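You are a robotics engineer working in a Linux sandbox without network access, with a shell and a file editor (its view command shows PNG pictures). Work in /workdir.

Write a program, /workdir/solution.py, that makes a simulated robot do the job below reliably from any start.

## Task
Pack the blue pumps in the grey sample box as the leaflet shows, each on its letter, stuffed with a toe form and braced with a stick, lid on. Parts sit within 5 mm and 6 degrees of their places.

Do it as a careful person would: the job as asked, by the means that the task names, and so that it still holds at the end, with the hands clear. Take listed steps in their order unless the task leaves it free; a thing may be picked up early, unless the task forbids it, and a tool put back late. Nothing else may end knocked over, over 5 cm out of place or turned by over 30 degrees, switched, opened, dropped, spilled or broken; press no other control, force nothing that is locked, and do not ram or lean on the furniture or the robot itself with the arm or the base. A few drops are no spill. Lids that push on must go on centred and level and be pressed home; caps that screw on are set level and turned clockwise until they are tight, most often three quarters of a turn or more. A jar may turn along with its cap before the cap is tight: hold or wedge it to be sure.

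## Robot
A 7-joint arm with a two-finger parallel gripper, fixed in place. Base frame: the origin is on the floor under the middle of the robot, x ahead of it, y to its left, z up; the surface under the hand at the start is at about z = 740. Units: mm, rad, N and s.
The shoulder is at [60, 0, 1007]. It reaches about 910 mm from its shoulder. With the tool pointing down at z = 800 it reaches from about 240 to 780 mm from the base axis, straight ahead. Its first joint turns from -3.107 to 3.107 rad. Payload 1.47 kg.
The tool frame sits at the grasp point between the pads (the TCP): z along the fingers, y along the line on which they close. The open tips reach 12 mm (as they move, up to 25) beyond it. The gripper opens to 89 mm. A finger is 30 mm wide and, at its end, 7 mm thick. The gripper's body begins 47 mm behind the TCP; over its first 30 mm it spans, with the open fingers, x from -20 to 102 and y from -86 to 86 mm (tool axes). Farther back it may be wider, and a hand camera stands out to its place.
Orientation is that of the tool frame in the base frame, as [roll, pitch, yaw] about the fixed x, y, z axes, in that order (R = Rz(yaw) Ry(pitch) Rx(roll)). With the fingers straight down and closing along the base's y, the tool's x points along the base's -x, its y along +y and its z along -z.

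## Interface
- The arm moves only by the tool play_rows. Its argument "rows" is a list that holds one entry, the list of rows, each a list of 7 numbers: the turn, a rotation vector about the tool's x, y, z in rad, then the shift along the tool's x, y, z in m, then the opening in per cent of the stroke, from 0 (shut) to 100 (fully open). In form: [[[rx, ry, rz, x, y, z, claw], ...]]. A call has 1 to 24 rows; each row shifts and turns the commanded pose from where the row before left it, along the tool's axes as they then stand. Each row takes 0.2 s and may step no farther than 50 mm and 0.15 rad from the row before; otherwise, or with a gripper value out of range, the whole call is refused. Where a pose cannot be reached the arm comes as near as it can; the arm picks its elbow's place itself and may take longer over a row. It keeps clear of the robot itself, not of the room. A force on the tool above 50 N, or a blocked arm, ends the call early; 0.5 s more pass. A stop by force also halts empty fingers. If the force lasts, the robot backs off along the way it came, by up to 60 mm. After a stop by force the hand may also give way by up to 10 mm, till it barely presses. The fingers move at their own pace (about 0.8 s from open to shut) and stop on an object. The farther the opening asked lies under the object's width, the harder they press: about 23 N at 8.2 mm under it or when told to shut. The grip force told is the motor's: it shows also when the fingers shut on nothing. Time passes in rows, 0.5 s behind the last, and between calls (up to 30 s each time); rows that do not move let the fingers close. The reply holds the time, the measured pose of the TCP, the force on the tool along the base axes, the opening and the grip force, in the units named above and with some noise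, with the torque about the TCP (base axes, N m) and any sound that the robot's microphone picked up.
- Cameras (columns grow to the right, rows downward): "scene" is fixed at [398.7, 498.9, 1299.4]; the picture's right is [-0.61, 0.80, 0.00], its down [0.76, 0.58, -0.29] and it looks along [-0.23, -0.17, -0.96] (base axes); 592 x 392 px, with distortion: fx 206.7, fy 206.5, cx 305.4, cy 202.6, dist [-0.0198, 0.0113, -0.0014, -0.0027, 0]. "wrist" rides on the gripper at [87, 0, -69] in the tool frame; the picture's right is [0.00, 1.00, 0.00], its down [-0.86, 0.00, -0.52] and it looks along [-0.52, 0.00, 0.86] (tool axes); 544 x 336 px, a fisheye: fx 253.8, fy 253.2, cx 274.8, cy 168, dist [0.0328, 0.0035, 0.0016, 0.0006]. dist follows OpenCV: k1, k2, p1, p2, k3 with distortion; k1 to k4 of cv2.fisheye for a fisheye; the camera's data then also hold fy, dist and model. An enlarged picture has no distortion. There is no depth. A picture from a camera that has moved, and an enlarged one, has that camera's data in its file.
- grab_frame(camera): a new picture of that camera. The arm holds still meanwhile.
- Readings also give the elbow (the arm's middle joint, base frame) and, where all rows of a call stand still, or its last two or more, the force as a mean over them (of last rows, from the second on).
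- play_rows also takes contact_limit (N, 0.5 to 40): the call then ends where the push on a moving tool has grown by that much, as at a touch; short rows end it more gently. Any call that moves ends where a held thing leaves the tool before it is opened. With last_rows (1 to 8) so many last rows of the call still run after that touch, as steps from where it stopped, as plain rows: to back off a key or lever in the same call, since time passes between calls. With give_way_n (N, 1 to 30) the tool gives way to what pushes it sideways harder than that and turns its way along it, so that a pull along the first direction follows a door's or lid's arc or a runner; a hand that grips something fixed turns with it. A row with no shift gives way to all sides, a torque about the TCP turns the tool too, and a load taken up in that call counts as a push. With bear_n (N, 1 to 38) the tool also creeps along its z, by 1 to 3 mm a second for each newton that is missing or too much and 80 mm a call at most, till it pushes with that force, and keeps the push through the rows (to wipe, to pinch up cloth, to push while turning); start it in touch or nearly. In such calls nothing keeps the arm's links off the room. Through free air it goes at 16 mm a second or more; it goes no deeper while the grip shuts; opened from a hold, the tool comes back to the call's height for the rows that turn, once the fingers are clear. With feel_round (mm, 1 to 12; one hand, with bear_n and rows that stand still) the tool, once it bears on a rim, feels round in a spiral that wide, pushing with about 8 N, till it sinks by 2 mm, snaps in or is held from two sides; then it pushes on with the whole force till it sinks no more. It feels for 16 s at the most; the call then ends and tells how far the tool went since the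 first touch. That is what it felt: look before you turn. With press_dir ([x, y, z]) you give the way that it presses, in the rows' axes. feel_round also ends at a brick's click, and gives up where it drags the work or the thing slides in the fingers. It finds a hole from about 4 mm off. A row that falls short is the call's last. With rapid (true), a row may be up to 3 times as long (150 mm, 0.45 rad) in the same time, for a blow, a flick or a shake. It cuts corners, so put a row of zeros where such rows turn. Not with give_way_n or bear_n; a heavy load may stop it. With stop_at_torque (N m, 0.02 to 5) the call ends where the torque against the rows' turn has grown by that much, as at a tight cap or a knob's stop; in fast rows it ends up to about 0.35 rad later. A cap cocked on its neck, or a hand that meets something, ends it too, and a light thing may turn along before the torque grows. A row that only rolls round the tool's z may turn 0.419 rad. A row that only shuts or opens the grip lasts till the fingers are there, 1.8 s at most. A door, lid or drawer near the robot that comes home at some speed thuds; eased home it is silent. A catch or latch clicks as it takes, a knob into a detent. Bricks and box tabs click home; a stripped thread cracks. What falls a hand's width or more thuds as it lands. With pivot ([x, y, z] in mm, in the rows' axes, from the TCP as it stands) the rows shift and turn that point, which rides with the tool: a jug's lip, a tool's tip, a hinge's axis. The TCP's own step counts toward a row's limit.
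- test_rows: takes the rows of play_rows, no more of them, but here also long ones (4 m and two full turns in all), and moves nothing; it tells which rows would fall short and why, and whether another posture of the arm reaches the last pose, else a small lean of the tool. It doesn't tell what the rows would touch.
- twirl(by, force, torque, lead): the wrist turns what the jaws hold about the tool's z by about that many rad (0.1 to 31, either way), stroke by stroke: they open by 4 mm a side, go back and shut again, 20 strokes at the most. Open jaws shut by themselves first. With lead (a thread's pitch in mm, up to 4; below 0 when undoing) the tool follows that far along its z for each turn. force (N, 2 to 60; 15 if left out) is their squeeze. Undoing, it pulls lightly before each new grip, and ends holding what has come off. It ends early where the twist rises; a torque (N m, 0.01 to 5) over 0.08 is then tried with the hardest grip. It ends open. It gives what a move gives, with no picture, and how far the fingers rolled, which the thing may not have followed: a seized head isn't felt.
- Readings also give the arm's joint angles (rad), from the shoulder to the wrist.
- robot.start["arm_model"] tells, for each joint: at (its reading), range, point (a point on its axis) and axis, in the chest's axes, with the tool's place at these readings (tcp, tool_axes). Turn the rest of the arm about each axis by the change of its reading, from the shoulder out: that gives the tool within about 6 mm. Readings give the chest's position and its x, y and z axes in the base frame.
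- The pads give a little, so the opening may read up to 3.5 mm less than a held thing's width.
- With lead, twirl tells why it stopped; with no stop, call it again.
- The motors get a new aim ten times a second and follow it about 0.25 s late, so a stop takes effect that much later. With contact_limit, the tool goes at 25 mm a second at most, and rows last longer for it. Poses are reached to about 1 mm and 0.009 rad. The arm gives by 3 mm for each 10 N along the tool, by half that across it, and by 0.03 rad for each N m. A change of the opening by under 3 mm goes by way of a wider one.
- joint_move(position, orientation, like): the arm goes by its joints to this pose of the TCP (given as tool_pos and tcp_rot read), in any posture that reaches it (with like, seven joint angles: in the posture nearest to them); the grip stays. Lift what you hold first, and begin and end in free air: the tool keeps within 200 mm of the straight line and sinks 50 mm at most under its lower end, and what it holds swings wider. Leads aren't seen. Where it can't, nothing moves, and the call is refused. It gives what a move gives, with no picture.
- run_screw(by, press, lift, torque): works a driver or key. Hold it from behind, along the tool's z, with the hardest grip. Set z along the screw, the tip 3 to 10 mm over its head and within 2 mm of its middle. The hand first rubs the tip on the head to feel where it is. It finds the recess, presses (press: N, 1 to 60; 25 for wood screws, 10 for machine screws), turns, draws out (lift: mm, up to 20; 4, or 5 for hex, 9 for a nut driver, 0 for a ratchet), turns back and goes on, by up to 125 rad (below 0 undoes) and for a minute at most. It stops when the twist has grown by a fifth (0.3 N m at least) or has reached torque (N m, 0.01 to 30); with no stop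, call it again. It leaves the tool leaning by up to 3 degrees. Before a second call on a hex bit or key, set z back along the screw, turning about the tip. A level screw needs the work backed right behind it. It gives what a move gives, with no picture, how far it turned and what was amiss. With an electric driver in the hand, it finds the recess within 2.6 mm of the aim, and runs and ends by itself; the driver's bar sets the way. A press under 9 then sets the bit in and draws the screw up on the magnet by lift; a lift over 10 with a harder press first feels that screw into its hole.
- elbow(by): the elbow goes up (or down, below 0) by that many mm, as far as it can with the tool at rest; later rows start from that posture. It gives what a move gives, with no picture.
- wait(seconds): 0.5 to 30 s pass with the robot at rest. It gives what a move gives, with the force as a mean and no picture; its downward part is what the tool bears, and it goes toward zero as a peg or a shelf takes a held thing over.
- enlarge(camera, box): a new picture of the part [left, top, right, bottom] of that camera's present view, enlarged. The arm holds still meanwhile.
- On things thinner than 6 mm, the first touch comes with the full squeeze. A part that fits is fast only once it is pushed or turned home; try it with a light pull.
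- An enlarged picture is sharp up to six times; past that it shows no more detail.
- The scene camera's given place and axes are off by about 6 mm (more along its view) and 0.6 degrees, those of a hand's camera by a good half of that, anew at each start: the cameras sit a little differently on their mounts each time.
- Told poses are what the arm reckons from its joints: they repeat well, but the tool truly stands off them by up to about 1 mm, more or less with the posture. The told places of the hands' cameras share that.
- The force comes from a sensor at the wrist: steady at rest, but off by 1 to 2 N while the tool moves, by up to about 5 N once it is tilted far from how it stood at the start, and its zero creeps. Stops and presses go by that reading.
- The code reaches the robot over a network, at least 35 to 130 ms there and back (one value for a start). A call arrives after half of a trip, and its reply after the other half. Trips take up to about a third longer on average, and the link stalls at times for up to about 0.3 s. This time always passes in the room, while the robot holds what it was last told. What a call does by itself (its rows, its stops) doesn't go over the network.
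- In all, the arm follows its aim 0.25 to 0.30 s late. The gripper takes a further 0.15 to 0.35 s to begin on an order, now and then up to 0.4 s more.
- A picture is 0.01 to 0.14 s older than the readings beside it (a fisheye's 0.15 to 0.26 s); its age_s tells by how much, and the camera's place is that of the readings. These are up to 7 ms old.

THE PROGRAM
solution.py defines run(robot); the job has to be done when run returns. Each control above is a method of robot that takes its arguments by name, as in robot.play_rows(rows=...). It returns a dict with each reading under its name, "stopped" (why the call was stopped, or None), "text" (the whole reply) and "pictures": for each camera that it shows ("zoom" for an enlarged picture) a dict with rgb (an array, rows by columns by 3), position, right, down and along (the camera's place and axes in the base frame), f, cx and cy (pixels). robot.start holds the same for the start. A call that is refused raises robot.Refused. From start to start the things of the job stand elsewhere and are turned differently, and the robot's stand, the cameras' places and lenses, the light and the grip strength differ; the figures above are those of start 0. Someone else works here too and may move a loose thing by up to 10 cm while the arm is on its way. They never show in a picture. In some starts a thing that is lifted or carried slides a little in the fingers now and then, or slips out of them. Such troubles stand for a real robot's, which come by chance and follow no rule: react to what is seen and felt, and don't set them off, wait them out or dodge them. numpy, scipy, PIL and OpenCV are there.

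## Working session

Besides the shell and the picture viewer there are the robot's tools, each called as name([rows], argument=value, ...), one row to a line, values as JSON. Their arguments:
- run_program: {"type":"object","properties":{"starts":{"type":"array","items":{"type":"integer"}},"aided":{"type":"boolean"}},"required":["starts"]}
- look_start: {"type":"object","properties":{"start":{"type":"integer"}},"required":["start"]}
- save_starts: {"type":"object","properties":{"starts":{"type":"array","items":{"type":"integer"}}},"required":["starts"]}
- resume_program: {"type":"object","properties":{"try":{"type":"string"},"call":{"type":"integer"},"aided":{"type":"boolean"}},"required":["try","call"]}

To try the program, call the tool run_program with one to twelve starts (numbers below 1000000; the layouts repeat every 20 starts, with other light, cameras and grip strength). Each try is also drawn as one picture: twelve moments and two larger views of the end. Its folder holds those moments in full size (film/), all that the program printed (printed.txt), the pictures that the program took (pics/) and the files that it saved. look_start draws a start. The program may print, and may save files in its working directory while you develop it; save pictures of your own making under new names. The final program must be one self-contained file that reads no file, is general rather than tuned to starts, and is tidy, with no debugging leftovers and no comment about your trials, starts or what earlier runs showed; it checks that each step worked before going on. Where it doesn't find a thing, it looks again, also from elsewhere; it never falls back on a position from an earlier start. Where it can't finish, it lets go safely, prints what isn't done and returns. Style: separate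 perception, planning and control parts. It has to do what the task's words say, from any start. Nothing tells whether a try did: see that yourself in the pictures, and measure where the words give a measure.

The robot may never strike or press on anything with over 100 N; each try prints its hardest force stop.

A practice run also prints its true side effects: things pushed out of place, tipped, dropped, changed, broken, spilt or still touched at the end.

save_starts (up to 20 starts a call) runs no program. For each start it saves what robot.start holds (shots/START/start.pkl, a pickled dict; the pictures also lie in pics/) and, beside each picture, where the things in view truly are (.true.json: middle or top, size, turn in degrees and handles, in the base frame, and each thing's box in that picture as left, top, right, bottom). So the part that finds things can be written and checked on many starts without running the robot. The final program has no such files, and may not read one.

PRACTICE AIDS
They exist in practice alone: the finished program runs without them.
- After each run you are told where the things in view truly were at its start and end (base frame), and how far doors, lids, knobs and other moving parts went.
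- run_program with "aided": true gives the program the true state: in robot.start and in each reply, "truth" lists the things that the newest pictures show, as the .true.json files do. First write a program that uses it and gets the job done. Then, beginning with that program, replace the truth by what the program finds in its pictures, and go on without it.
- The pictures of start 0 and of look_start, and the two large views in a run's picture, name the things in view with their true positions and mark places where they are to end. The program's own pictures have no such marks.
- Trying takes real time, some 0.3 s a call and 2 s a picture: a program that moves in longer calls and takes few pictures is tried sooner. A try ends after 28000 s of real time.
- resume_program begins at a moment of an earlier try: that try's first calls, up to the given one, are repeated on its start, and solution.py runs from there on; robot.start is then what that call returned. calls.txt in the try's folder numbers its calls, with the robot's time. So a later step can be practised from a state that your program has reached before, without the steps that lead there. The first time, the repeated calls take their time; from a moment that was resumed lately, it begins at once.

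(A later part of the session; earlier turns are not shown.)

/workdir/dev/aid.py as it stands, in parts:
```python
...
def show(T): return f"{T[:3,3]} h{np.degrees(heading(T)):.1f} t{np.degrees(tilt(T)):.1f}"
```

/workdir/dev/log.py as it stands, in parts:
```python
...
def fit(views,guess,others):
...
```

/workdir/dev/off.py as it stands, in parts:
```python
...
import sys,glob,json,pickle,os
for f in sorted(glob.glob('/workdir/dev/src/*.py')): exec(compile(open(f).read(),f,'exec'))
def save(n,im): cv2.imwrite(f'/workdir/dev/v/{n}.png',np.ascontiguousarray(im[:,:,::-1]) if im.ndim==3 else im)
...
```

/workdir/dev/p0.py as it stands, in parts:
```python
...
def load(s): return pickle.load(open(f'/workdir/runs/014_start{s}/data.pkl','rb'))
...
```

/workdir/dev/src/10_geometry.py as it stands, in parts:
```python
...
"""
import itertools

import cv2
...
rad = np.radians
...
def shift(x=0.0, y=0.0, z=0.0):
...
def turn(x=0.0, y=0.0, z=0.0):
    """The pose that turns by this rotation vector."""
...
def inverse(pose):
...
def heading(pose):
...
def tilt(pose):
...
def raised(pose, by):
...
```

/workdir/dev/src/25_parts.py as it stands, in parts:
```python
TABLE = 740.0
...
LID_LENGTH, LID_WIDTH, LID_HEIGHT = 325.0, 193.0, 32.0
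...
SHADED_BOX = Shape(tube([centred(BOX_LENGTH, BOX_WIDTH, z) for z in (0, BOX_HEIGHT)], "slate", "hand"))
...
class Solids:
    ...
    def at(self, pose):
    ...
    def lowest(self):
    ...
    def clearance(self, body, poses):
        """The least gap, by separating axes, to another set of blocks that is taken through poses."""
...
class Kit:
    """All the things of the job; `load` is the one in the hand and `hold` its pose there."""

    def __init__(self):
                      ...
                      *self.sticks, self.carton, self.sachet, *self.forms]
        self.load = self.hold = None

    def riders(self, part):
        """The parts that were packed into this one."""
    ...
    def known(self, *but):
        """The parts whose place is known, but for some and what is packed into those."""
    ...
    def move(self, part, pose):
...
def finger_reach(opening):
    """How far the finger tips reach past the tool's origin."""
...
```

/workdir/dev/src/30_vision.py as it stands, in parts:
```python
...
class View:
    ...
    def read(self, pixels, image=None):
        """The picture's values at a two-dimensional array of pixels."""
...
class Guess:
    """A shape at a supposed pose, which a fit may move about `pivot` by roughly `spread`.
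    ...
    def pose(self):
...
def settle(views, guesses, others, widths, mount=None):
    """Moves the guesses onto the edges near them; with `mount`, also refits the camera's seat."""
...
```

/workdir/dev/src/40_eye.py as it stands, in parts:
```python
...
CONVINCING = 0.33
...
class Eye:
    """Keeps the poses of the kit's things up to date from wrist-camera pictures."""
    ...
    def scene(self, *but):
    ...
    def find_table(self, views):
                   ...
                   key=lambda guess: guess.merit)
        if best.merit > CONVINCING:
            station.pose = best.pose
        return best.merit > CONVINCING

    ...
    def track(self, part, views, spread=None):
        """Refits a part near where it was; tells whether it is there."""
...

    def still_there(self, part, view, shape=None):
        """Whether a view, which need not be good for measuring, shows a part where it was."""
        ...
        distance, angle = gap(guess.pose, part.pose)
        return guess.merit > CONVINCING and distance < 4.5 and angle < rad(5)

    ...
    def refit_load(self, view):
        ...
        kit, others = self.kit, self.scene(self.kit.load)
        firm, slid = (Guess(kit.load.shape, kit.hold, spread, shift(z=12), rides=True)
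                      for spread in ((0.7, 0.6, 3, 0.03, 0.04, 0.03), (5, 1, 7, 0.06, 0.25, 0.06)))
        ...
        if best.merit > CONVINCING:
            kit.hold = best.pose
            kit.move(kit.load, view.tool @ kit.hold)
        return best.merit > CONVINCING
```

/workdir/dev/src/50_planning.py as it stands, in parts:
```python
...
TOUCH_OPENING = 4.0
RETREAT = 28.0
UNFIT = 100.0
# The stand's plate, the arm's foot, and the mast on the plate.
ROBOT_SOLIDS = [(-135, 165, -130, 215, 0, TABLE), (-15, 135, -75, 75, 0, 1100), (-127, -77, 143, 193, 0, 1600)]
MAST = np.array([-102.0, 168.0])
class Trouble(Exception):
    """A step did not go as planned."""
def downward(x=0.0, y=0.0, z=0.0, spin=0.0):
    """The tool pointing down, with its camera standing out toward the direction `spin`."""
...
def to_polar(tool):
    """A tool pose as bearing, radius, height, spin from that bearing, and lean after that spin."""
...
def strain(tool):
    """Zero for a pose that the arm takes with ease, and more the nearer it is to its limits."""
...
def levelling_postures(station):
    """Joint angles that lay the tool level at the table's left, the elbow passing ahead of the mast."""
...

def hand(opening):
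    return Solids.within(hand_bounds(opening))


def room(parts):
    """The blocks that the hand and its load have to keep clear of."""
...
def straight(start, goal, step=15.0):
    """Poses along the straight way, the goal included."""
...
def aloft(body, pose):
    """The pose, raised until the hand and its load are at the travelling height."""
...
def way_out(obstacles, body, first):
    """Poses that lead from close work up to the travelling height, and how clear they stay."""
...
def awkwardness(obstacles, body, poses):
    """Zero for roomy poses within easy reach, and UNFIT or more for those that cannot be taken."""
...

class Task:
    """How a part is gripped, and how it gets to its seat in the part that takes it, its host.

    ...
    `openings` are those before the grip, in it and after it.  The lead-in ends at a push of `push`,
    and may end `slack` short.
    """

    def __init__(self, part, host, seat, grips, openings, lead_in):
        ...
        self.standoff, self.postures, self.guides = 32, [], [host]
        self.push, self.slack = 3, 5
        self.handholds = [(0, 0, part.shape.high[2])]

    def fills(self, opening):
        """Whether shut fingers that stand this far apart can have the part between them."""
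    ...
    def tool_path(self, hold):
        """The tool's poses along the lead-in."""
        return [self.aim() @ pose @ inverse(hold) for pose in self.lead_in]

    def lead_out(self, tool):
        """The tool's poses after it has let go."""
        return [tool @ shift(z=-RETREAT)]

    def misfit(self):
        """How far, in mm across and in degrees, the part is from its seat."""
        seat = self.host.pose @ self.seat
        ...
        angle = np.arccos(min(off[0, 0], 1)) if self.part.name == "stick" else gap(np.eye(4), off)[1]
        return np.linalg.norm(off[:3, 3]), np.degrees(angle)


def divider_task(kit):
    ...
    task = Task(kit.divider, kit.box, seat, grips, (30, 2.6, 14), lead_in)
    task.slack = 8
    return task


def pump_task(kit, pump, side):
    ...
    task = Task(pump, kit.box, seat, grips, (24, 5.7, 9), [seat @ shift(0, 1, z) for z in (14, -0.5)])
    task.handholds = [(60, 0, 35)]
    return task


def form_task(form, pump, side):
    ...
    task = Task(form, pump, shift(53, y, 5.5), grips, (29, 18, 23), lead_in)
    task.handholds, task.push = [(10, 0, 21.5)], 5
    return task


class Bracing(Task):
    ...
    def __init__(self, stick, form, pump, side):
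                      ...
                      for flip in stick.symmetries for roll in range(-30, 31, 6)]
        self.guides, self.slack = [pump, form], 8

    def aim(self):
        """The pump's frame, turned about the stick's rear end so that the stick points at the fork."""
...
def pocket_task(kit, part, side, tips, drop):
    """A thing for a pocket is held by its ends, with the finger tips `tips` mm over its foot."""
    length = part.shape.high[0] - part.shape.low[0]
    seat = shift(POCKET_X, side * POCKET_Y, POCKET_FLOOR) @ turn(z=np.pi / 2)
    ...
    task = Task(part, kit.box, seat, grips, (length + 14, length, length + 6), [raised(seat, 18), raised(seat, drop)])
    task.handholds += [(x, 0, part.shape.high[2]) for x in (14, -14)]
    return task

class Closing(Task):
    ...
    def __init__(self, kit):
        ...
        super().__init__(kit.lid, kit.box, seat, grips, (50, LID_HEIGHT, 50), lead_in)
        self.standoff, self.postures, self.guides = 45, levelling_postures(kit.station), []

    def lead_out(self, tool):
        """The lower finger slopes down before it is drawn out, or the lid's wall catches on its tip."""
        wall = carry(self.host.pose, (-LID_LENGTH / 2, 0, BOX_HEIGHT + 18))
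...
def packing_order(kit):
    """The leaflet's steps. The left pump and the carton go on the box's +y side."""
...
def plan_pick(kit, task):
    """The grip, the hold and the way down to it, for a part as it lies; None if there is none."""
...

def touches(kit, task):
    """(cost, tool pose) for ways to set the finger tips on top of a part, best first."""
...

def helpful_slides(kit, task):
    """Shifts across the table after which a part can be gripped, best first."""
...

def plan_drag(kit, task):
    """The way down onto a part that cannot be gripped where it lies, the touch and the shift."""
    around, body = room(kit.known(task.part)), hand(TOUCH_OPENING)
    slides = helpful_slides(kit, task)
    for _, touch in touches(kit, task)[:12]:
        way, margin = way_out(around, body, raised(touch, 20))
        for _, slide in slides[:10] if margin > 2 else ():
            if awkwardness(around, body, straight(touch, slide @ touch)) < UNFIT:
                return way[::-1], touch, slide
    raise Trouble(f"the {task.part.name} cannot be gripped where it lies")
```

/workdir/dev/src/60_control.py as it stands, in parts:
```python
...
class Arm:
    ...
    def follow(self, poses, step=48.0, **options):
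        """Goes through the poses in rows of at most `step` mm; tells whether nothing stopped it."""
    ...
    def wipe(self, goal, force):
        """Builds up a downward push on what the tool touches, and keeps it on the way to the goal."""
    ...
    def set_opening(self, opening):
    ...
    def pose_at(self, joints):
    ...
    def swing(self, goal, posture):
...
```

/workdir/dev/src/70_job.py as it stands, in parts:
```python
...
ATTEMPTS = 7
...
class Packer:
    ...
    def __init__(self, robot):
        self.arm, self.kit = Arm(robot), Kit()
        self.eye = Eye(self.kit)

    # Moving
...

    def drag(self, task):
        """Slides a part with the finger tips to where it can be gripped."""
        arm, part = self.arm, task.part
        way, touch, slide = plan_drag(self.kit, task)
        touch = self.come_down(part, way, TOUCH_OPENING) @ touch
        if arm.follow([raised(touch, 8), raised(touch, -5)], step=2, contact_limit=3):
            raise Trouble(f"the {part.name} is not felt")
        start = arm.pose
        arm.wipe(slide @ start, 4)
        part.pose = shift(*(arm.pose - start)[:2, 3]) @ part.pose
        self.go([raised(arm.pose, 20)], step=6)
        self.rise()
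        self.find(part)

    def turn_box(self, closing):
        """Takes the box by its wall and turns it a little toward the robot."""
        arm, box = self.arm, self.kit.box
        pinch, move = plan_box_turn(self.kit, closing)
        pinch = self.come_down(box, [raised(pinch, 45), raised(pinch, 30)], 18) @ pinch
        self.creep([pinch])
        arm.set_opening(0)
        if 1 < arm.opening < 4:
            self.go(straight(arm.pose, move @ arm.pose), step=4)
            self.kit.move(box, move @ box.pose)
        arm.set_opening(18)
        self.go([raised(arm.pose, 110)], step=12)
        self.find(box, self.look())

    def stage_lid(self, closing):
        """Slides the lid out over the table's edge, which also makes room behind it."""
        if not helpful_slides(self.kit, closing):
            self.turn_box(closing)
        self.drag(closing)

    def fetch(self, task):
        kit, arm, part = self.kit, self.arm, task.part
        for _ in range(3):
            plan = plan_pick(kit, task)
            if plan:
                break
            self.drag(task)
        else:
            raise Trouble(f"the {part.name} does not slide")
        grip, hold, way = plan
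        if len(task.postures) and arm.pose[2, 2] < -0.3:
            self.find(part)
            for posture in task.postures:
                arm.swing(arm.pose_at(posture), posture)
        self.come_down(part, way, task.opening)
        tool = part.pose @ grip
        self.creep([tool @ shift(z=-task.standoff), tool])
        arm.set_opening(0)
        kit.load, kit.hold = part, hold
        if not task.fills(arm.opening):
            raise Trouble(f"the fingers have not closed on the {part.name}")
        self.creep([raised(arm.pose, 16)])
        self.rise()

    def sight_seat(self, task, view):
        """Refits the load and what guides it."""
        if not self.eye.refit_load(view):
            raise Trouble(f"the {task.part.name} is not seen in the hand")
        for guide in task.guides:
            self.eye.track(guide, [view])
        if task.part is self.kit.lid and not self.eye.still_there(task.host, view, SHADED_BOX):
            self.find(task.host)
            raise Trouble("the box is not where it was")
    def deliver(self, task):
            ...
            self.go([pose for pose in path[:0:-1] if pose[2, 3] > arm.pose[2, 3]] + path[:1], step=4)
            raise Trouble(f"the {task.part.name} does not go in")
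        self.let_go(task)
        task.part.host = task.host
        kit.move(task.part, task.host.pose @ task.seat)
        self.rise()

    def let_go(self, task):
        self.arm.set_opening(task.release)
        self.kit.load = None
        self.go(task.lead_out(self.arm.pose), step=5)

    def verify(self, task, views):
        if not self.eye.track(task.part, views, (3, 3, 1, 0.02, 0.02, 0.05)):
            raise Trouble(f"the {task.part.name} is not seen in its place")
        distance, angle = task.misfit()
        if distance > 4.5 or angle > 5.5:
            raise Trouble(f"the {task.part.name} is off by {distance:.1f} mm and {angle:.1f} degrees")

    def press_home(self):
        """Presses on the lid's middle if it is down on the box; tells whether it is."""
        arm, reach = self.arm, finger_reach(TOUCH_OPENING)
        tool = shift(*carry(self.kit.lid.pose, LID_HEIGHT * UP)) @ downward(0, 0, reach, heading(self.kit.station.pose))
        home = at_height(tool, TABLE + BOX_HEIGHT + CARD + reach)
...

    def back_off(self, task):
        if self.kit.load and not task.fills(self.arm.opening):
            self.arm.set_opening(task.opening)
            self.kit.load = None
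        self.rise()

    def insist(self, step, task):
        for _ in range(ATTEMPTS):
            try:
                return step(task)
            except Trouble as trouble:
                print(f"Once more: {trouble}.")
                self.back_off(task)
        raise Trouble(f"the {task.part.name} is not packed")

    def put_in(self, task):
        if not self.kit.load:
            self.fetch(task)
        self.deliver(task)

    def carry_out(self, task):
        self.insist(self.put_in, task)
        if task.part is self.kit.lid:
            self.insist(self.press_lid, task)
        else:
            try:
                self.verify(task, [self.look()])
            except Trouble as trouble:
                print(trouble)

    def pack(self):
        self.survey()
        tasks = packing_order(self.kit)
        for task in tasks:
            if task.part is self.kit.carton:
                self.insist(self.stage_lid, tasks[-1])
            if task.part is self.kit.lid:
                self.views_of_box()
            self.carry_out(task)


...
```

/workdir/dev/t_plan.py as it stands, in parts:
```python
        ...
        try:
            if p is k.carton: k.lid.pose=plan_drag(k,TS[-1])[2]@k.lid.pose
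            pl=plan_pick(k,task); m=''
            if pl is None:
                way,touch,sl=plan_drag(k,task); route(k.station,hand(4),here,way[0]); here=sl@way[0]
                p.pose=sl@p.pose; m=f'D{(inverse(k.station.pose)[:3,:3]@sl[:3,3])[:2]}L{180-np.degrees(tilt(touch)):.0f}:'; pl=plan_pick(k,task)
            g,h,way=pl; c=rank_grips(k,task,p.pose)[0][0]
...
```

```bash
cd /workdir
python3 - <<'E'
import re
def sub(f,a,b,n=1):
    p='/workdir/dev/src/'+f; s=open(p).read(); assert s.count(a)>=1,(f,a[:60]); assert n==0 or s.count(a)==n,(f,a[:60],s.count(a)); open(p,'w').write(s.replace(a,b))
def between(f,a,b,new):
    p='/workdir/dev/src/'+f; s=open(p).read(); i=s.index(a); j=s.index(b,i) if b else len(s); open(p,'w').write(s[:i]+new+s[j:])
open('/workdir/dev/ed.py','w').write('''def sub(f,a,b,n=1):
    p='/workdir/dev/src/'+f; s=open(p).read(); assert s.count(a)>=1,(f,a[:60]); assert n==0 or s.count(a)==n,(f,a[:60],s.count(a)); open(p,'w').write(s.replace(a,b))
def between(f,a,b,new):
    p='/workdir/dev/src/'+f; s=open(p).read(); i=s.index(a); j=s.index(b,i) if b else len(s); open(p,'w').write(s[:i]+new+s[j:])
G,M,PA,V,EY,P,C,J='10_geometry.py 20_mesh.py 25_parts.py 30_vision.py 40_eye.py 50_planning.py 60_control.py 70_job.py'.split()
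''')
P='50_planning.py'
sub(P,'''class Task:
    """How a part''','''def pinches(x, y, z, spin, width):
    """(cost, tool pose, opening) for ways to close on something, leaning about the line of closing."""
    return [(abs(lean) / 6, shift(x, y, z) @ turn(z=spin + flip) @ turn(y=rad(lean))
             @ downward(-15.5 * np.sign(lean), 0, finger_reach(width)), width + 14)
            for flip in (0, np.pi) for lean in range(-45, 46, 15)]


class Task:
    """How a part''')
sub(P,'''    and may end `slack` short.
''','''    and may end `slack` short.  `handholds` serve to drag a part that cannot be gripped where it lies.
''')
sub(P,'''        self.push, self.slack = 3, 5
        self.handholds = [(0, 0, part.shape.high[2])]
''','''        self.push, self.slack, self.misses = 3, 5, 0
        self.handholds = []
''')
sub(P,'''        """The tool's poses along the lead-in."""
        return [self.aim() @ pose @ inverse(hold) for pose in self.lead_in]''','''        """The tool's poses along the lead-in, a little to another side after each miss."""
        aim = self.aim() @ shift(*DITHER[self.misses % len(DITHER)])
        return [aim @ pose @ inverse(hold) for pose in self.lead_in]''')
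sub(P,'''UNFIT = 100.0
''','''UNFIT = 100.0
DITHER = [(0, 0), (0, 0), (1.5, 1.5), (-1.5, -1.5), (1.5, -1.5), (-1.5, 1.5)]
''')
sub(P,'''    task.slack = 8
    return task''','''    task.slack = 8
    task.handholds = [way for x in (-90, 0, 90) for way in pinches(x, 0, 45, 0, 2.6)]
    return task''')
sub(P,"task.handholds = [(60, 0, 35)]","task.handholds = pinches(-92, 0, 48, 0, 59) + pinches(50, -5 * side, 6, 0, 70)")
sub(P,"task.handholds, task.push = [(10, 0, 21.5)], 5","task.handholds, task.push = pinches(0.7, 0, 4, np.pi / 2, 61.5) + pinches(-20, 0, 16, 0, 18), 5")
sub(P,'''        self.guides, self.slack = [pump, form], 8
''','''        self.guides, self.slack = [pump, form], 8
        self.handholds = [way for x in (-66, 0, 66) for way in pinches(x, 0, -2, 0, 7)]
''')
sub(P,'''    task.handholds += [(x, 0, part.shape.high[2]) for x in (14, -14)]
''','''    task.handholds = [way for x in (-16, 0, 16) for way in pinches(x, 0, 5, 0, 30)] + pinches(0, 0, 5, np.pi / 2, length)
''')
sub(P,'''        self.standoff, self.postures, self.guides = 45, levelling_postures(kit.station), []
''','''        self.standoff, self.postures, self.guides = 45, levelling_postures(kit.station), []
        self.handholds = [(np.hypot(x, y) / 5, downward(x, y, LID_HEIGHT + finger_reach(TOUCH_OPENING), rad(spin)),
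                           TOUCH_OPENING) for x in (-70, 0, 70) for y in (-50, 0, 50) for spin in range(0, 360, 45)]
''')
between(P,'def touches(kit, task):','def helpful_slides','')
between(P,'def plan_drag(kit, task):',None,'''def plan_drag(kit, task):
    """For a part that cannot be gripped where it lies: the way down, the handhold, its opening, the slide."""
    part, options = task.part, []
    around, itself = room(kit.known(part)), part.solids.at(part.pose)
    for cost, handhold, opening in task.handholds:
        tool = part.pose @ handhold
        cost += abs(to_polar(tool)[3]) + awkwardness(around, hand(opening), [tool, tool @ shift(z=-DRAG_STANDOFF)])
        if cost < UNFIT and itself.clearance(hand(opening), [raised(tool, 1)]) > 0:
            options.append((cost, tool, opening))
    slides = helpful_slides(kit, task)
    for _, tool, opening in sorted(options, key=lambda option: option[0])[:12]:
        way, margin = way_out(around, hand(opening), tool @ shift(z=-DRAG_STANDOFF))
        for _, slide in slides[:10] if margin > 2 else ():
            if awkwardness(around, hand(opening), straight(tool, slide @ tool)) < UNFIT:
                return way[::-1], tool, opening, slide
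    raise Trouble(f"the {part.name} cannot be gripped where it lies")


''')
sub(P,"RETREAT = 28.0\n","RETREAT, DRAG_STANDOFF = 28.0, 36.0\n")
E
sed -i 's/way,touch,sl=plan_drag(k,task)/way,touch,op,sl=plan_drag(k,task)/; s/plan_drag(k,TS\[-1\])\[2\]/plan_drag(k,TS[-1])[3]/; s/L{180-np.degrees(tilt(touch)):.0f}:/L{180-np.degrees(tilt(touch)):.0f}w{op:.0f}:/' dev/t_plan.py; python3 dev/t_plan.py 2>&1 | cut -c1-210
```

```text
20 0/12 0/12 0/12 3/12 0/12 4/12 6/12 !carton: the carton cannot be gripped where it lies 1/12 S0:6/8 6.9s
21 0/12 0/12 0/12 9/7 0/12 3/12 5/11 !carton: the carton cannot be gripped where it lies 1/12 S-4:1/11 6.3s
22 0/12 0/12 0/12 D[-31.   8.]L45w32:3/12 0/12 3/12 5/9 !carton: the carton cannot be gripped where it lies 1/12 S0:0/12 7.5s
23 0/12 0/12 0/12 11/12 0/12 3/12 5/12 !carton: the carton cannot be gripped where it lies 1/12 S0:0/10 6.0s
24 0/12 1/12 0/12 3/12 0/12 3/12 3/12 !carton: the lid cannot be gripped where it lies 1/12 !lid: the lid cannot be gripped where it lies 4.7s
25 0/12 3/12 0/12 3/12 0/12 3/10 4/12 !carton: the lid cannot be gripped where it lies 1/12 !lid: the lid cannot be gripped where it lies 4.3s
26 0/12 0/12 0/12 10/12 0/12 4/12 5/12 !carton: the carton cannot be gripped where it lies 1/12 S0:0/11 6.0s
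27 0/12 0/12 0/12 !toe form: the toe form cannot be gripped where it lies 0/12 3/12 5/10 !carton: the carton cannot be gripped where it lies 1/12 S0:4/10 6.7s
28 0/12 3/12 0/12 14/12 0/12 4/12 5/12 !carton: the carton cannot be gripped where it lies 1/12 S0:4/8 6.1s
29 0/12 0/12 0/12 6/12 0/12 4/12 8/8 !carton: the carton cannot be gripped where it lies 1/12 S8:3/12 6.4s
31 0/12 0/12 0/12 !toe form: the toe form cannot be gripped where it lies 3/12 3/12 12/11 !carton: the carton cannot be gripped where it lies 1/12 S0:0/12 6.1s
36 7/12 3/12 0/12 7/12 0/12 3/12 5/12 7/12 1/12 S0:0/12 4.7s
10 2/12 3/12 0/12 3/12 0/12 3/11 4/9 !carton: the carton cannot be gripped where it lies 1/12 S-8:4/10 6.2s
12 0/12 0/12 0/12 6/12 0/12 0/11 2/12 !carton: the carton cannot be gripped where it lies 1/12 S-8:3/12 6.2s
13 0/12 0/12 0/12 3/12 0/12 0/12 0/12 !carton: the carton cannot be gripped where it lies 1/12 S0:1/11 5.8s
14 7/12 0/12 0/12 6/12 0/12 0/12 1/12 !carton: the carton cannot be gripped where it lies 1/12 S-4:7/9 6.0s
Traceback (most recent call last):
  File "/workdir/dev/t_plan.py", line 20, in <module>
    pl=plan_pick(k,task); m=''
  File "/workdir/dev/src/50_planning.py", line 340, in plan_pick
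    for _, grip, hold in rank_grips(kit, task, task.part.pose)[:6]:
                         ~~~~~~~~~~^^^^^^^^^^^^^^^^^^^^^^^^^^^
  File "/workdir/dev/src/50_planning.py", line 333, in rank_grips
    options.append((cost + seating_cost(kit, task, inverse(grip)), turned @ grip, inverse(grip)))
                           ~~~~~~~~~~~~^^^^^^^^^^^^^^^^^^^^^^^^^^
  File "/workdir/dev/src/50_planning.py", line 319, in seating_cost
    path, body = task.tool_path(hold), hand(task.release)
                 ~~~~~~~~~~~~~~^^^^^^
  File "/workdir/dev/src/50_planning.py", line 199, in tool_path
    aim = self.aim() @ shift(*DITHER[self.misses % len(DITHER)])
          ~~~~~~~~^^
  File "/workdir/dev/src/50_planning.py", line 263, in aim
    rear, fork = carry(self.seat, (-75, 0, 0)), carry(inverse(pump.pose) @ form.pose, (-20, 0, 25))
                                                      ~~~~~~~~~~~~~~~~~~~^~~~~~~~~~~
ValueError: matmul: Input operand 1 does not have enough dimensions (has 0, gufunc core with signature (n?,k),(k,m?)->(n?,m?) requires 1)
```

```bash
cd /workdir; cat > /tmp/a.py <<'E'
exec(open('/workdir/dev/t_plan.py').read().split("for s,k in kits()")[0])
for s,k in kits():
    if s not in (20,21,24,27,28,12): continue
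    TS=packing_order(k); S=inverse(k.station.pose)
    for task in TS[:9]:
        if task.part is k.carton: break
        if s==27 and task.part is k.forms[0]: break
        task.part.host=task.host; k.move(task.part,task.host.pose@task.seat)
    if s==24: task=TS[-1]
    elif s!=27: k.lid.pose=plan_drag(k,TS[-1])[3]@k.lid.pose
    part=task.part; print(s,part.name,show(S@part.pose),'slides',len(helpful_slides(k,task)))
    around, itself = room(k.known(part)), part.solids.at(part.pose); o=[]
    for c,h,op in task.handholds:
        tool=part.pose@h; b=hand(op); P=[tool,tool@shift(z=-36)]
        cl={q.name:q.solids.at(q.pose).clearance(b,P) for q in k.known(part)}; w=min(cl,key=cl.get)
        o.append((min(cl[w],8-max(map(strain,P))),f'{cl[w]:.0f}{w[:3]} st{max(map(strain,P)):.0f} it{itself.clearance(b,[raised(tool,1)]):.0f} l{180-np.degrees(tilt(tool)):.0f} w{op:.0f}|'))
    print('  ',*[x[1] for x in sorted(o)[::-1][:6]])
E
python3 /tmp/a.py
```

```text
20 carton [444. 317.   0.] h-66.0 t0.0 slides 50
   -9tab st9 it7 l30 w66| -18tab st0 it7 l30 w66| -18tab st9 it7 l45 w66| -18tab st0 it7 l45 w66| 1tab st33 it7 l15 w66| -45tab st24 it7 l15 w66|
21 carton [438. 248.   0.] h-72.0 t0.0 slides 35
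   -13tab st19 it7 l15 w44| -14tab st12 it7 l0 w44| -18tab st17 it7 l15 w44| -17tab st26 it7 l30 w44| -12tab st30 it7 l30 w44| -7tab st33 it7 l30 w44|
24 lid [190. 330.   0.] h-0.0 t0.0 slides 0
   32tab st0 it1 l0 w4| 32tab st0 it1 l0 w4| 32tab st0 it1 l0 w4| 32tab st0 it1 l0 w4| 32tab st0 it1 l0 w4| 32tab st0 it1 l0 w4|
27 toe form [ 295. -202.   -0.] h-93.0 t0.0 slides 41
   -14tab st0 it1 l45 w32| -14tab st0 it1 l45 w32| -17tab st0 it4 l30 w32| -17tab st0 it4 l30 w32| -18tab st0 it7 l15 w32| -18tab st0 it7 l15 w32|
28 carton [452. 281.   0.] h-115.0 t0.0 slides 27
   -14tab st0 it7 l45 w66| -14tab st0 it7 l45 w66| -20tab st0 it7 l30 w66| -26tab st0 it7 l30 w66| -18tab st34 it7 l15 w66| -38tab st40 it7 l15 w44|
12 carton [429. 257.   0.] h-102.0 t0.0 slides 41
   -16tab st38 it7 l0 w44| -32tab st29 it7 l0 w44| -33tab st0 it7 l45 w66| -33tab st0 it7 l45 w66| -13tab st47 it7 l0 w44| -42tab st0 it7 l30 w66|
```

```bash
cd /workdir; python3 - <<'E'
exec(open('dev/ed.py').read())
between(P,'def pinches(','class Task:','''def pinches(x, y, low, high, spin, width):
    """(cost, tool pose, opening) for ways to close on something with both tips between two heights."""
    found, opening = [], width + PINCH_ROOM
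    body = hand(width) + hand(opening)
    for flip, skew, lean, cant in itertools.product((0, 180), (0, 12, -12), range(-45, 46, 15), range(-21, 22, 7)):
        if (width + 7) * abs(np.sin(rad(cant))) <= high - low:
            tool = (shift(x, y) @ turn(z=spin + rad(flip + skew)) @ turn(y=rad(lean)) @ turn(x=rad(cant))
                    @ downward(-10 * np.sign(lean), 0, finger_reach(width)))
            cost = abs(lean) / 10 + abs(skew) / 4 + abs(cant) / 3
            found.append((cost, raised(tool, low - body.at(tool).lowest()), opening))
    return found


''')
sub(P,"RETREAT, DRAG_STANDOFF = 28.0, 36.0\n","RETREAT, DRAG_STANDOFF, PINCH_ROOM = 28.0, 36.0, 18.0\n")
sub(P,"pinches(x, 0, 45, 0, 2.6)","pinches(x, 0, 50, 51, 0, 2.6)")
sub(P,"pinches(-92, 0, 48, 0, 59) + pinches(50, -5 * side, 6, 0, 70)","pinches(-92, 0, 42, 60, 0, 59) + pinches(50, -5 * side, 4, 14, 0, 68)")
sub(P,"pinches(0.7, 0, 4, np.pi / 2, 61.5) + pinches(-20, 0, 16, 0, 18), 5","pinches(0.7, 0, 3.5, 5, np.pi / 2, 61.5) + pinches(-24, 0, 14, 25, 0, 18), 5")
sub(P,"pinches(x, 0, -2, 0, 7)","pinches(x, 0, -2, -1, 0, 7)")
sub(P,'''    task.handholds = [way for x in (-16, 0, 16) for way in pinches(x, 0, 5, 0, 30)] + pinches(0, 0, 5, np.pi / 2, length)
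''','''    task.handholds = [way for x, spin, width in ((-14, 0, 30), (0, 0, 30), (14, 0, 30), (0, np.pi / 2, length))
                      for way in pinches(x, 0, 4, part.shape.high[2] - 6, spin, width)]
''')
sub(P,"itself.clearance(hand(opening), [raised(tool, 1)]) > 0:","itself.clearance(hand(opening), [raised(tool, 3)]) > 2:")
E
cat > /tmp/a.py <<'E'
exec(open('/workdir/dev/t_plan.py').read().split("for s,k in kits()")[0])
for s,k in kits():
    if s not in (20,21,27,28,12): continue
    t0=time.time(); TS=packing_order(k); t1=time.time(); S=inverse(k.station.pose)
    for task in TS[:9]:
        if task.part is k.carton: break
        if s==27 and task.part is k.forms[0]: break
        task.part.host=task.host; k.move(task.part,task.host.pose@task.seat)
    if s!=27: k.lid.pose=plan_drag(k,TS[-1])[3]@k.lid.pose
    part=task.part; print(s,part.name,show(S@part.pose),'slides',len(helpful_slides(k,task)),round(t1-t0,1))
    around, itself = room(k.known(part)), part.solids.at(part.pose); o=[]
    for c,h,op in task.handholds:
        tool=part.pose@h; b=hand(op); P=[tool,tool@shift(z=-36)]
        cl=around.clearance(b,P); it=itself.clearance(b,[raised(tool,3)])
        o.append((min(cl-3,8-max(map(strain,P)),it-2),f'{cl:.0f} st{max(map(strain,P)):.0f} it{it:.0f} l{180-np.degrees(tilt(tool)):.0f} c{c:.0f} w{op:.0f}|'))
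    print('  ',sum(x[0]>0 for x in o),*[x[1] for x in sorted(o)[::-1][:5]])
E
python3 /tmp/a.py
```

```text
20 carton [444. 317.   0.] h-66.0 t0.0 slides 50 0.2
   40 4 st0 it4 l49 c14 w48| 4 st6 it7 l26 c12 w48| 4 st6 it7 l26 c12 w48| 4 st3 it7 l26 c12 w48| 4 st0 it7 l26 c8 w48|
21 carton [438. 248.   0.] h-72.0 t0.0 slides 35 0.2
   15 4 st0 it5 l45 c10 w48| 4 st0 it7 l49 c14 w48| 4 st0 it7 l26 c12 w48| 4 st0 it6 l45 c10 w48| 4 st0 it8 l47 c9 w48|
27 toe form [ 295. -202.   -0.] h-93.0 t0.0 slides 41 0.2
   12 13 st0 it8 l26 c8 w36| 13 st0 it7 l36 c10 w36| 13 st0 it6 l49 c12 w36| 9 st0 it5 l36 c13 w36| 5 st0 it7 l20 c6 w36|
28 carton [452. 281.   0.] h-115.0 t0.0 slides 27 0.2
   1 3 st0 it8 l45 c7 w70| 3 st3 it6 l45 c8 w70| 1 st4 it6 l45 c8 w70| -0 st0 it7 l45 c7 w70| -1 st0 it4 l21 c10 w48|
12 carton [429. 257.   0.] h-102.0 t0.0 slides 41 0.2
   12 4 st4 it4 l20 c9 w48| 4 st0 it7 l26 c8 w48| 4 st0 it7 l21 c7 w48| 4 st0 it4 l21 c10 w48| 4 st0 it4 l21 c10 w48|
```

```bash
cd /workdir; python3 - <<'E'
exec(open('dev/ed.py').read())
between(P,'def pinches(','class Task:','''def handhold(x, y, z, spin, lean, cant, width):
    """The tool with its lowest point at height z, leaning along its fingers' faces and canted across them."""
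    tool = (shift(x, y) @ turn(z=rad(spin)) @ turn(y=rad(lean)) @ turn(x=rad(cant))
            @ downward(-10 * np.sign(lean), 0, finger_reach(width)))
    return raised(tool, z - hand(width).at(tool).lowest())


def pinches(x, y, low, high, spin, width):
    """(cost, tool pose, opening) for ways to close on something with both tips between two heights."""
    choices = itertools.product((0, 180), (0, 10, -10, 20, -20), range(-60, 61, 15), range(-21, 22, 7))
    return [(abs(lean) / 10 + abs(skew) / 4 + abs(cant) / 3,
             handhold(x, y, low + abs(cant) / 7, spin + flip + skew, lean, cant, width), width + PINCH_ROOM)
            for flip, skew, lean, cant in choices if (width + 15) * abs(np.sin(rad(cant))) <= high - low]


def presses(x, y, z, cost):
    """(cost, tool pose, opening) for ways to set the finger tips on top of something."""
    return [(cost + (abs(lean) + abs(cant)) / 3, handhold(x, y, z, spin, lean, cant, TOUCH_OPENING), TOUCH_OPENING)
            for spin, lean, cant in itertools.product(range(0, 360, 30), range(-40, 41, 20), (0, 20, -20))]


''')
sub(P,"pinches(0.7, 0, 3.5, 5, np.pi / 2, 61.5)","pinches(0.7, 0, 3.5, 5, 90, 61.5)")
between(P,"    task.handholds = [way for x, spin, width","    return task",'''    task.handholds = pinches(0, 0, 4.5, height - 4, 90, length)
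    for x in (-14, 0, 14):
        task.handholds += pinches(x, 0, 4.5, height - 4, 0, width) + presses(x, 0, height, 30)
''')
sub(P,"length = part.shape.high[0] - part.shape.low[0]","length, width, height = part.shape.high - part.shape.low")
between(P,"        self.handholds = [(np.hypot","\n    def lead_out",'''        self.handholds = [way for x, y in ((0, 0), (70, 0), (-70, 0), (0, 50), (0, -50))
                          for way in presses(x, y, LID_HEIGHT, np.hypot(x, y) / 5)]
''')
sub(P,'''def hand(opening):''','''@functools.lru_cache(64)
def hand(opening):''')
sub(G,"import itertools\n","import functools\nimport itertools\n")
sub(P,'''        cost += abs(to_polar(tool)[3]) + awkwardness(around, hand(opening), [tool, tool @ shift(z=-DRAG_STANDOFF)])
        if cost < UNFIT and itself.clearance(hand(opening), [raised(tool, 3)]) > 2:
            options.append((cost, tool, opening))
''','''        if strain(tool) < 8 and itself.clearance(hand(opening), [raised(tool, 3)]) > 2:
            cost += abs(to_polar(tool)[3]) + awkwardness(around, hand(opening), [tool, tool @ shift(z=-DRAG_STANDOFF)])
            options += [(cost, tool, opening)] * int(cost < UNFIT)
''')
sub(P,"for cost, handhold, opening in task.handholds:\n        tool = part.pose @ handhold","for cost, grasp, opening in task.handholds:\n        tool = part.pose @ grasp")
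E
sed -i 's/(20,21,27,28,12)/(20,21,23,26,27,28,29,31,12,10,13,14)/; s/\[:5\])$/[:3])/' /tmp/a.py; sed -i "s/sum(x\[0\]>0 for x in o)/sum(x[0]>0 and 'w4|' not in x[1] for x in o),sum(x[0]>0 and 'w4|' in x[1] for x in o)/" /tmp/a.py; time python3 /tmp/a.py | paste - - | cut -c1-170
```

```text
20 carton [444. 317.   0.] h-66.0 t0.0 slides 50 0.4	   15 43 15 st1 it8 l44 c50 w4| 11 st0 it8 l44 c50 w4| 9 st0 it8 l44 c50 w4| 20 st0 it8 l44 c50 w4| 17 st0 it8 l44 c5
21 carton [438. 248.   0.] h-72.0 t0.0 slides 35 0.4	   21 13 11 st0 it8 l44 c50 w4| 15 st0 it8 l44 c50 w4| 7 st0 it8 l44 c50 w4| 7 st0 it9 l47 c9 w48| 6 st2 it26 l61 c11
23 carton [443. 250.   0.] h-73.0 t0.0 slides 34 0.4	   19 11 17 st0 it8 l44 c50 w4| 19 st0 it8 l44 c50 w4| 8 st0 it8 l44 c50 w4| 7 st0 it9 l47 c9 w48| 7 st0 it9 l47 c9 w
26 carton [418. 249.   0.] h-75.0 t0.0 slides 38 0.4	   31 15 19 st0 it8 l44 c50 w4| 7 st0 it8 l44 c50 w4| 6 st3 it26 l61 c11 w48| 6 st0 it9 l47 c9 w48| 6 st0 it9 l47 c9 
27 toe form [ 295. -202.   -0.] h-93.0 t0.0 slides 41 0.4	   10 0 5 st0 it7 l20 c6 w36| 10 st0 it4 l33 c10 w36| 7 st0 it4 l33 c10 w36| 4 st0 it5 l20 c9 w36| 4 st0 it3 l33
28 carton [452. 281.   0.] h-115.0 t0.0 slides 27 0.4	   8 20 20 st0 it8 l44 c50 w4| 17 st0 it8 l44 c50 w4| 21 st0 it8 l44 c50 w4| 16 st0 it8 l44 c50 w4| 8 st0 it8 l44 c5
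29 carton [437. 299.   0.] h-120.0 t0.0 slides 19 0.4	   11 34 24 st0 it8 l44 c50 w4| 13 st0 it8 l44 c50 w4| 9 st0 it8 l44 c50 w4| 12 st3 it8 l44 c50 w4| 24 st3 it8 l44 c
31 carton [453. 278.   0.] h-76.0 t0.0 slides 49 0.4	   17 34 23 st0 it8 l44 c50 w4| 21 st0 it8 l44 c50 w4| 20 st0 it8 l44 c50 w4| 16 st0 it8 l44 c50 w4| 24 st0 it8 l44 c
10 carton [414. 288.   0.] h-121.0 t0.0 slides 51 0.4	   26 37 23 st0 it8 l44 c50 w4| 16 st0 it8 l44 c50 w4| 10 st0 it8 l44 c50 w4| 7 st0 it7 l45 c7 w70| 7 st0 it7 l45 c7
12 carton [429. 257.   0.] h-102.0 t0.0 slides 41 0.4	   4 13 23 st0 it8 l44 c50 w4| 14 st0 it8 l44 c50 w4| 24 st0 it8 l44 c50 w4| 11 st0 it8 l44 c50 w4| 5 st0 it5 l14 c7
13 carton [437. 281.   0.] h-81.0 t0.0 slides 43 0.4	   5 24 15 st0 it8 l44 c50 w4| 12 st0 it8 l44 c50 w4| 18 st0 it8 l44 c50 w4| 11 st0 it8 l44 c50 w4| 6 st3 it26 l61 c1
14 carton [431. 322.   0.] h-73.0 t0.0 slides 58 0.4	   27 51 7 st0 it8 l44 c50 w4| 7 st1 it8 l44 c50 w4| 7 st0 it5 l45 c10 w70| 6 st0 it5 l60 c11 w70| 7 st0 it5 l60 c11 
real	0m59.702s
user	0m59.675s
sys	0m0.054s
```

```bash
cd /workdir; python3 - <<'E'
exec(open('dev/ed.py').read())
between(J,'    def drag(self, task):','    def turn_box','''    def drag(self, task):
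        """Slides a part, in a pinch or under the finger tips, to where it can be gripped."""
        arm, part = self.arm, task.part
        way, tool, opening, slide = plan_drag(self.kit, task)
        tool = self.come_down(part, way, opening) @ tool
        if opening == TOUCH_OPENING:
            self.creep([raised(tool, 8)])
            if arm.follow([raised(tool, -7)], step=2, contact_limit=3):
                raise Trouble(f"the {part.name} is not felt")
            start = arm.pose
            arm.wipe(slide @ start, 4)
        else:
            self.creep([tool @ shift(z=-DRAG_STANDOFF), tool])
            arm.set_opening(opening - PINCH_ROOM - 6)
            start = arm.pose
            arm.follow([raised(start, 3), raised(slide @ start, 3), slide @ start], step=6, contact_limit=10)
            arm.set_opening(opening)
        part.pose = shift(*(arm.pose - start)[:2, 3]) @ part.pose
        clear = arm.pose @ shift(z=-DRAG_STANDOFF)
        # The robot may take the parting from the thing for a lost load, and stop once.
        if not arm.follow([clear], step=6):
            self.go([clear], step=6)
        self.rise()
        self.find(part)

''')
between(J,'    def stage_lid(self, closing):','    def sight_seat','''    def stage_lid(self, closing):
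        """Slides the lid out over the table's edge, which also makes room behind it."""
        if plan_pick(self.kit, closing) is None:
            self.make_room(closing)

    def make_room(self, task):
        if task.part is self.kit.lid and not helpful_slides(self.kit, task):
            self.turn_box(task)
        self.drag(task)

    def fetch(self, task):
        kit, arm, part = self.kit, self.arm, task.part
        drags = 0
        while (plan := plan_pick(kit, task)) is None:
            if (drags := drags + 1) > 3:
                raise Trouble(f"the {part.name} does not slide")
            self.make_room(task)
        grip, hold, way = plan
        if len(task.postures) and arm.pose[2, 2] < -0.3:
            self.find(part)
            for posture in task.postures:
                arm.swing(arm.pose_at(posture), posture)
        self.come_down(part, way, task.opening)
        tool = part.pose @ grip
        self.creep([tool @ shift(z=-task.standoff), tool])
        self.way_back = [*way, tool]
        self.close_on(task, hold)
        self.creep([raised(arm.pose, 16)])
        self.rise()

    def close_on(self, task, hold):
        self.arm.set_opening(0)
        self.kit.take(task.part, hold)
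        task.hold = hold
        if not task.fills(self.arm.opening):
            raise Trouble(f"the fingers have not closed on the {task.part.name}")

''')
sub(J,'''not self.eye.still_there(task.host, view, SHADED_BOX):''','''not self.eye.still_there(task.host, view, SHADED_BOX, 8):''')
sub(J,'''            raise Trouble(f"the {task.part.name} does not go in")''','''            task.misses += 1
            raise Trouble(f"the {task.part.name} does not go in")''')
sub(J,'''        self.let_go(task)
        task.part.host = task.host
        kit.move(task.part, task.host.pose @ task.seat)
        self.rise()

    def let_go(self, task):
        self.arm.set_opening(task.release)
        self.kit.load = None
        self.go(task.lead_out(self.arm.pose), step=5)
''','''        arm.set_opening(task.release)
        kit.put(task.host, task.host.pose @ task.seat)
        self.go(task.lead_out(arm.pose), step=5)
        self.rise()

    def take_back(self, task):
        """Grips a part that sits badly and draws it out the way it went in."""
        tool = task.part.pose @ inverse(task.hold)
        way = [*task.lead_out(tool), tool]
        self.arm.set_opening(task.release + 3)
        self.travel(aloft(self.body(), way[0]))
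        self.creep(way)
        self.close_on(task, task.hold)
        self.go(task.tool_path(task.hold)[-2::-1], step=4)
''')
between(J,'    def verify(self, task, views):','    def press_home','''    def seated(self, task, views):
        return self.eye.track(task.part, views, (3, 3, 1, 0.02, 0.02, 0.05)) and task.in_place()

    def verify(self, task):
        """Makes sure that a part is in its place; if it is not, prepares for putting it there anew."""
        kit, part = self.kit, task.part
        if self.seated(task, [self.look()]):
            return
        views = self.views_of_box()
        self.find(kit.box, views[-1])
        if not self.eye.find_near(part, task.host.pose @ task.seat, views):
            self.seek_lost(part)
            raise Trouble(f"the {part.name} is not in the box")
        if not task.in_place():
            self.take_back(task)
            raise Trouble(f"the {part.name} sits badly")

    def seek_lost(self, part):
        """Looks on the table for a part that has fallen."""
        host, pose = part.host, part.pose
        part.host, part.pose = None, shift(*pose[:2, 3], TABLE) @ turn(z=heading(pose)) @ part.rests[0]
        try:
            self.find(part)
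        except Trouble:
            part.host, part.pose = host, pose
            raise

''')
between(J,'    def back_off(self, task):',None,'''    def back_off(self, task):
        """Gets clear after a trouble, and looks for the load if it has left the fingers."""
        kit, arm = self.kit, self.arm
        lost = kit.load and not task.fills(arm.opening)
        if lost:
            arm.set_opening(task.release)
            pose = arm.pose @ kit.hold
            over_seat = np.linalg.norm((pose - task.host.pose @ task.seat)[:2, 3]) < 60
            kit.put(task.host if over_seat else None, pose)
        self.rise()
        if lost and not task.part.host:
            self.seek_lost(task.part)

    def insist(self, step, task):
        for attempt in range(ATTEMPTS):
            try:
                if attempt:
                    self.back_off(task)
                return step(task)
            except Trouble as trouble:
                print(f"Once more: {trouble}.")
        raise Trouble(f"the {task.part.name} is not packed")

    def put_in(self, task):
        if not task.part.host:
            if not self.kit.load:
                self.fetch(task)
            self.deliver(task)
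        if task.part is self.kit.lid:
            self.press_lid(task)
        else:
            self.verify(task)

    def review(self, tasks):
        """Checks once more, before the lid hides it, all that is in the box."""
        views = self.views_of_box()
        self.find(self.kit.box, views[-1])
        for task in tasks:
            if not self.seated(task, views):
                self.insist(self.put_in, task)

    def pack(self):
        self.survey()
        *fillings, closing = packing_order(self.kit)
        for task in fillings:
            if task.part is self.kit.carton:
                self.insist(self.stage_lid, closing)
            self.insist(self.put_in, task)
        self.review(fillings)
        self.insist(self.put_in, closing)
        self.done = True

    def give_up(self):
        """Sets down what the hand holds where it was taken from, and gets clear."""
        if self.kit.load:
            self.travel(self.way_back[0])
            self.arm.follow(self.way_back, step=4, contact_limit=5)
            self.arm.set_opening(self.arm.opening + 14)
            self.kit.put(None, self.arm.pose @ self.kit.hold)
            self.go([self.way_back[-2]], step=5)
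        self.rise()


def run(robot):
    packer = Packer(robot)
    try:
        packer.pack()
    except Trouble as trouble:
        kit = packer.kit
        left = [part.name for part in kit.parts[2:] if not part.host and part is not kit.rest]
        print(f"Not done: {trouble}. Still out of the box: {', '.join(left) or 'nothing'}.")
        with contextlib.suppress(Trouble):
            packer.give_up()
''')
sub(J,"        self.done = True\n","")
sub(J,"        self.eye = Eye(self.kit)\n","        self.eye, self.way_back = Eye(self.kit), []\n")
sub(G,"import functools\n","import contextlib\nimport functools\n")
sub(PA,'''        self.load = self.hold = None
''','''        self.load = self.hold = self.firm_hold = None

    def take(self, part, hold):
        self.load, self.hold, self.firm_hold, part.host = part, hold, hold, None

    def put(self, host, pose):
        self.move(self.load, pose)
        self.load.host, self.load = host, None
''')
sub(PA,'''    """All the things of the job; `load` is the one in the hand and `hold` its pose there."""''','''    """All the things of the job.

    `load` is the one in the hand, `hold` its pose there, and `firm_hold` that pose as it was
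    gripped or as it last slid to.
    """''')
sub(P,'''    def misfit(self):
        """How far, in mm across and in degrees, the part is from its seat."""''','''    def in_place(self):
        """Whether the part is on its seat, with a margin for the error of seeing it."""''')
sub(P,"        return np.linalg.norm(off[:3, 3]), np.degrees(angle)","        return np.linalg.norm(off[:3, 3]) < 4.2 and angle < rad(5.2)")
sub(P,"        self.handholds = []\n","        self.handholds, self.hold = [], None\n")
sub(EY,'''    def still_there(self, part, view, shape=None):''','''    def find_near(self, part, seat, views):
        """Searches all round a seat for the part that should be on it; tells whether it is there."""
        others = self.scene(part) + [(rider.shape, rider.pose) for rider in self.kit.riders(part)]
        best = max((fit(views, Guess(part.shape, start, spread), others) for start in (seat, part.pose)
                    for spread in ((3, 3, 1, 0.02, 0.02, 0.05), (7, 7, 5, 0.08, 0.08, 0.1))), key=lambda guess: guess.merit)
        if best.merit > CONVINCING:
            self.kit.move(part, best.pose)
        return best.merit > CONVINCING

    def still_there(self, part, view, shape=None, within=4.5):''')
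sub(EY,"distance < 4.5 and angle","distance < within and angle")
between(EY,"        firm, slid = (Guess","        if best.merit > CONVINCING:\n            kit.hold",'''        shape = kit.load.shape
        firm, slid = (Guess(shape, kit.firm_hold, spread, shift(z=12), rides=True) for spread in
                      ((min(0.7, shape.radius / 180), 0.6, 3, 0.03, 0.04, 0.03), (5, 1, 7, 0.06, 0.25, 0.06)))
        settle([view], [firm], others, (2.5, 1.4, 0.9))
        best = slid if fit([view], slid, others).merit > firm.merit + 0.12 else firm
''')
sub(EY,'''            kit.hold = best.pose
''','''            kit.hold = best.pose
            if best is slid:
                kit.firm_hold = kit.hold
''')
E
grep -n "def press_lid" -A16 dev/src/70_job.py
```

```text
285:    def press_lid(self, task):
286-        """Nudges the lid off the box's rim if it rides there, and presses it home."""
287-        kit = self.kit
288-        self.arm.set_opening(TOUCH_OPENING)
289-        for nudge in (0, 7), (0, 7), (1, 5), (-1, 10), (0, 10), (1, 12):
290-            if not self.eye.find_lid_on_box(self.look_from(lookout(kit.station, kit.box.pose[:3, 3], 400))):
291-                raise Trouble("the lid is not on the box")
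292-            if kit.lid.pose[2, 3] < TABLE + task.seat[2, 3] + 7 and self.press_home():
293-                return
294-            self.nudge_lid(*nudge)
295-        raise Trouble("the lid does not go down")
296-
297-    def back_off(self, task):
298-        """Gets clear after a trouble, and looks for the load if it has left the fingers."""
299-        kit, arm = self.kit, self.arm
300-        lost = kit.load and not task.fills(arm.opening)
301-        if lost:
```

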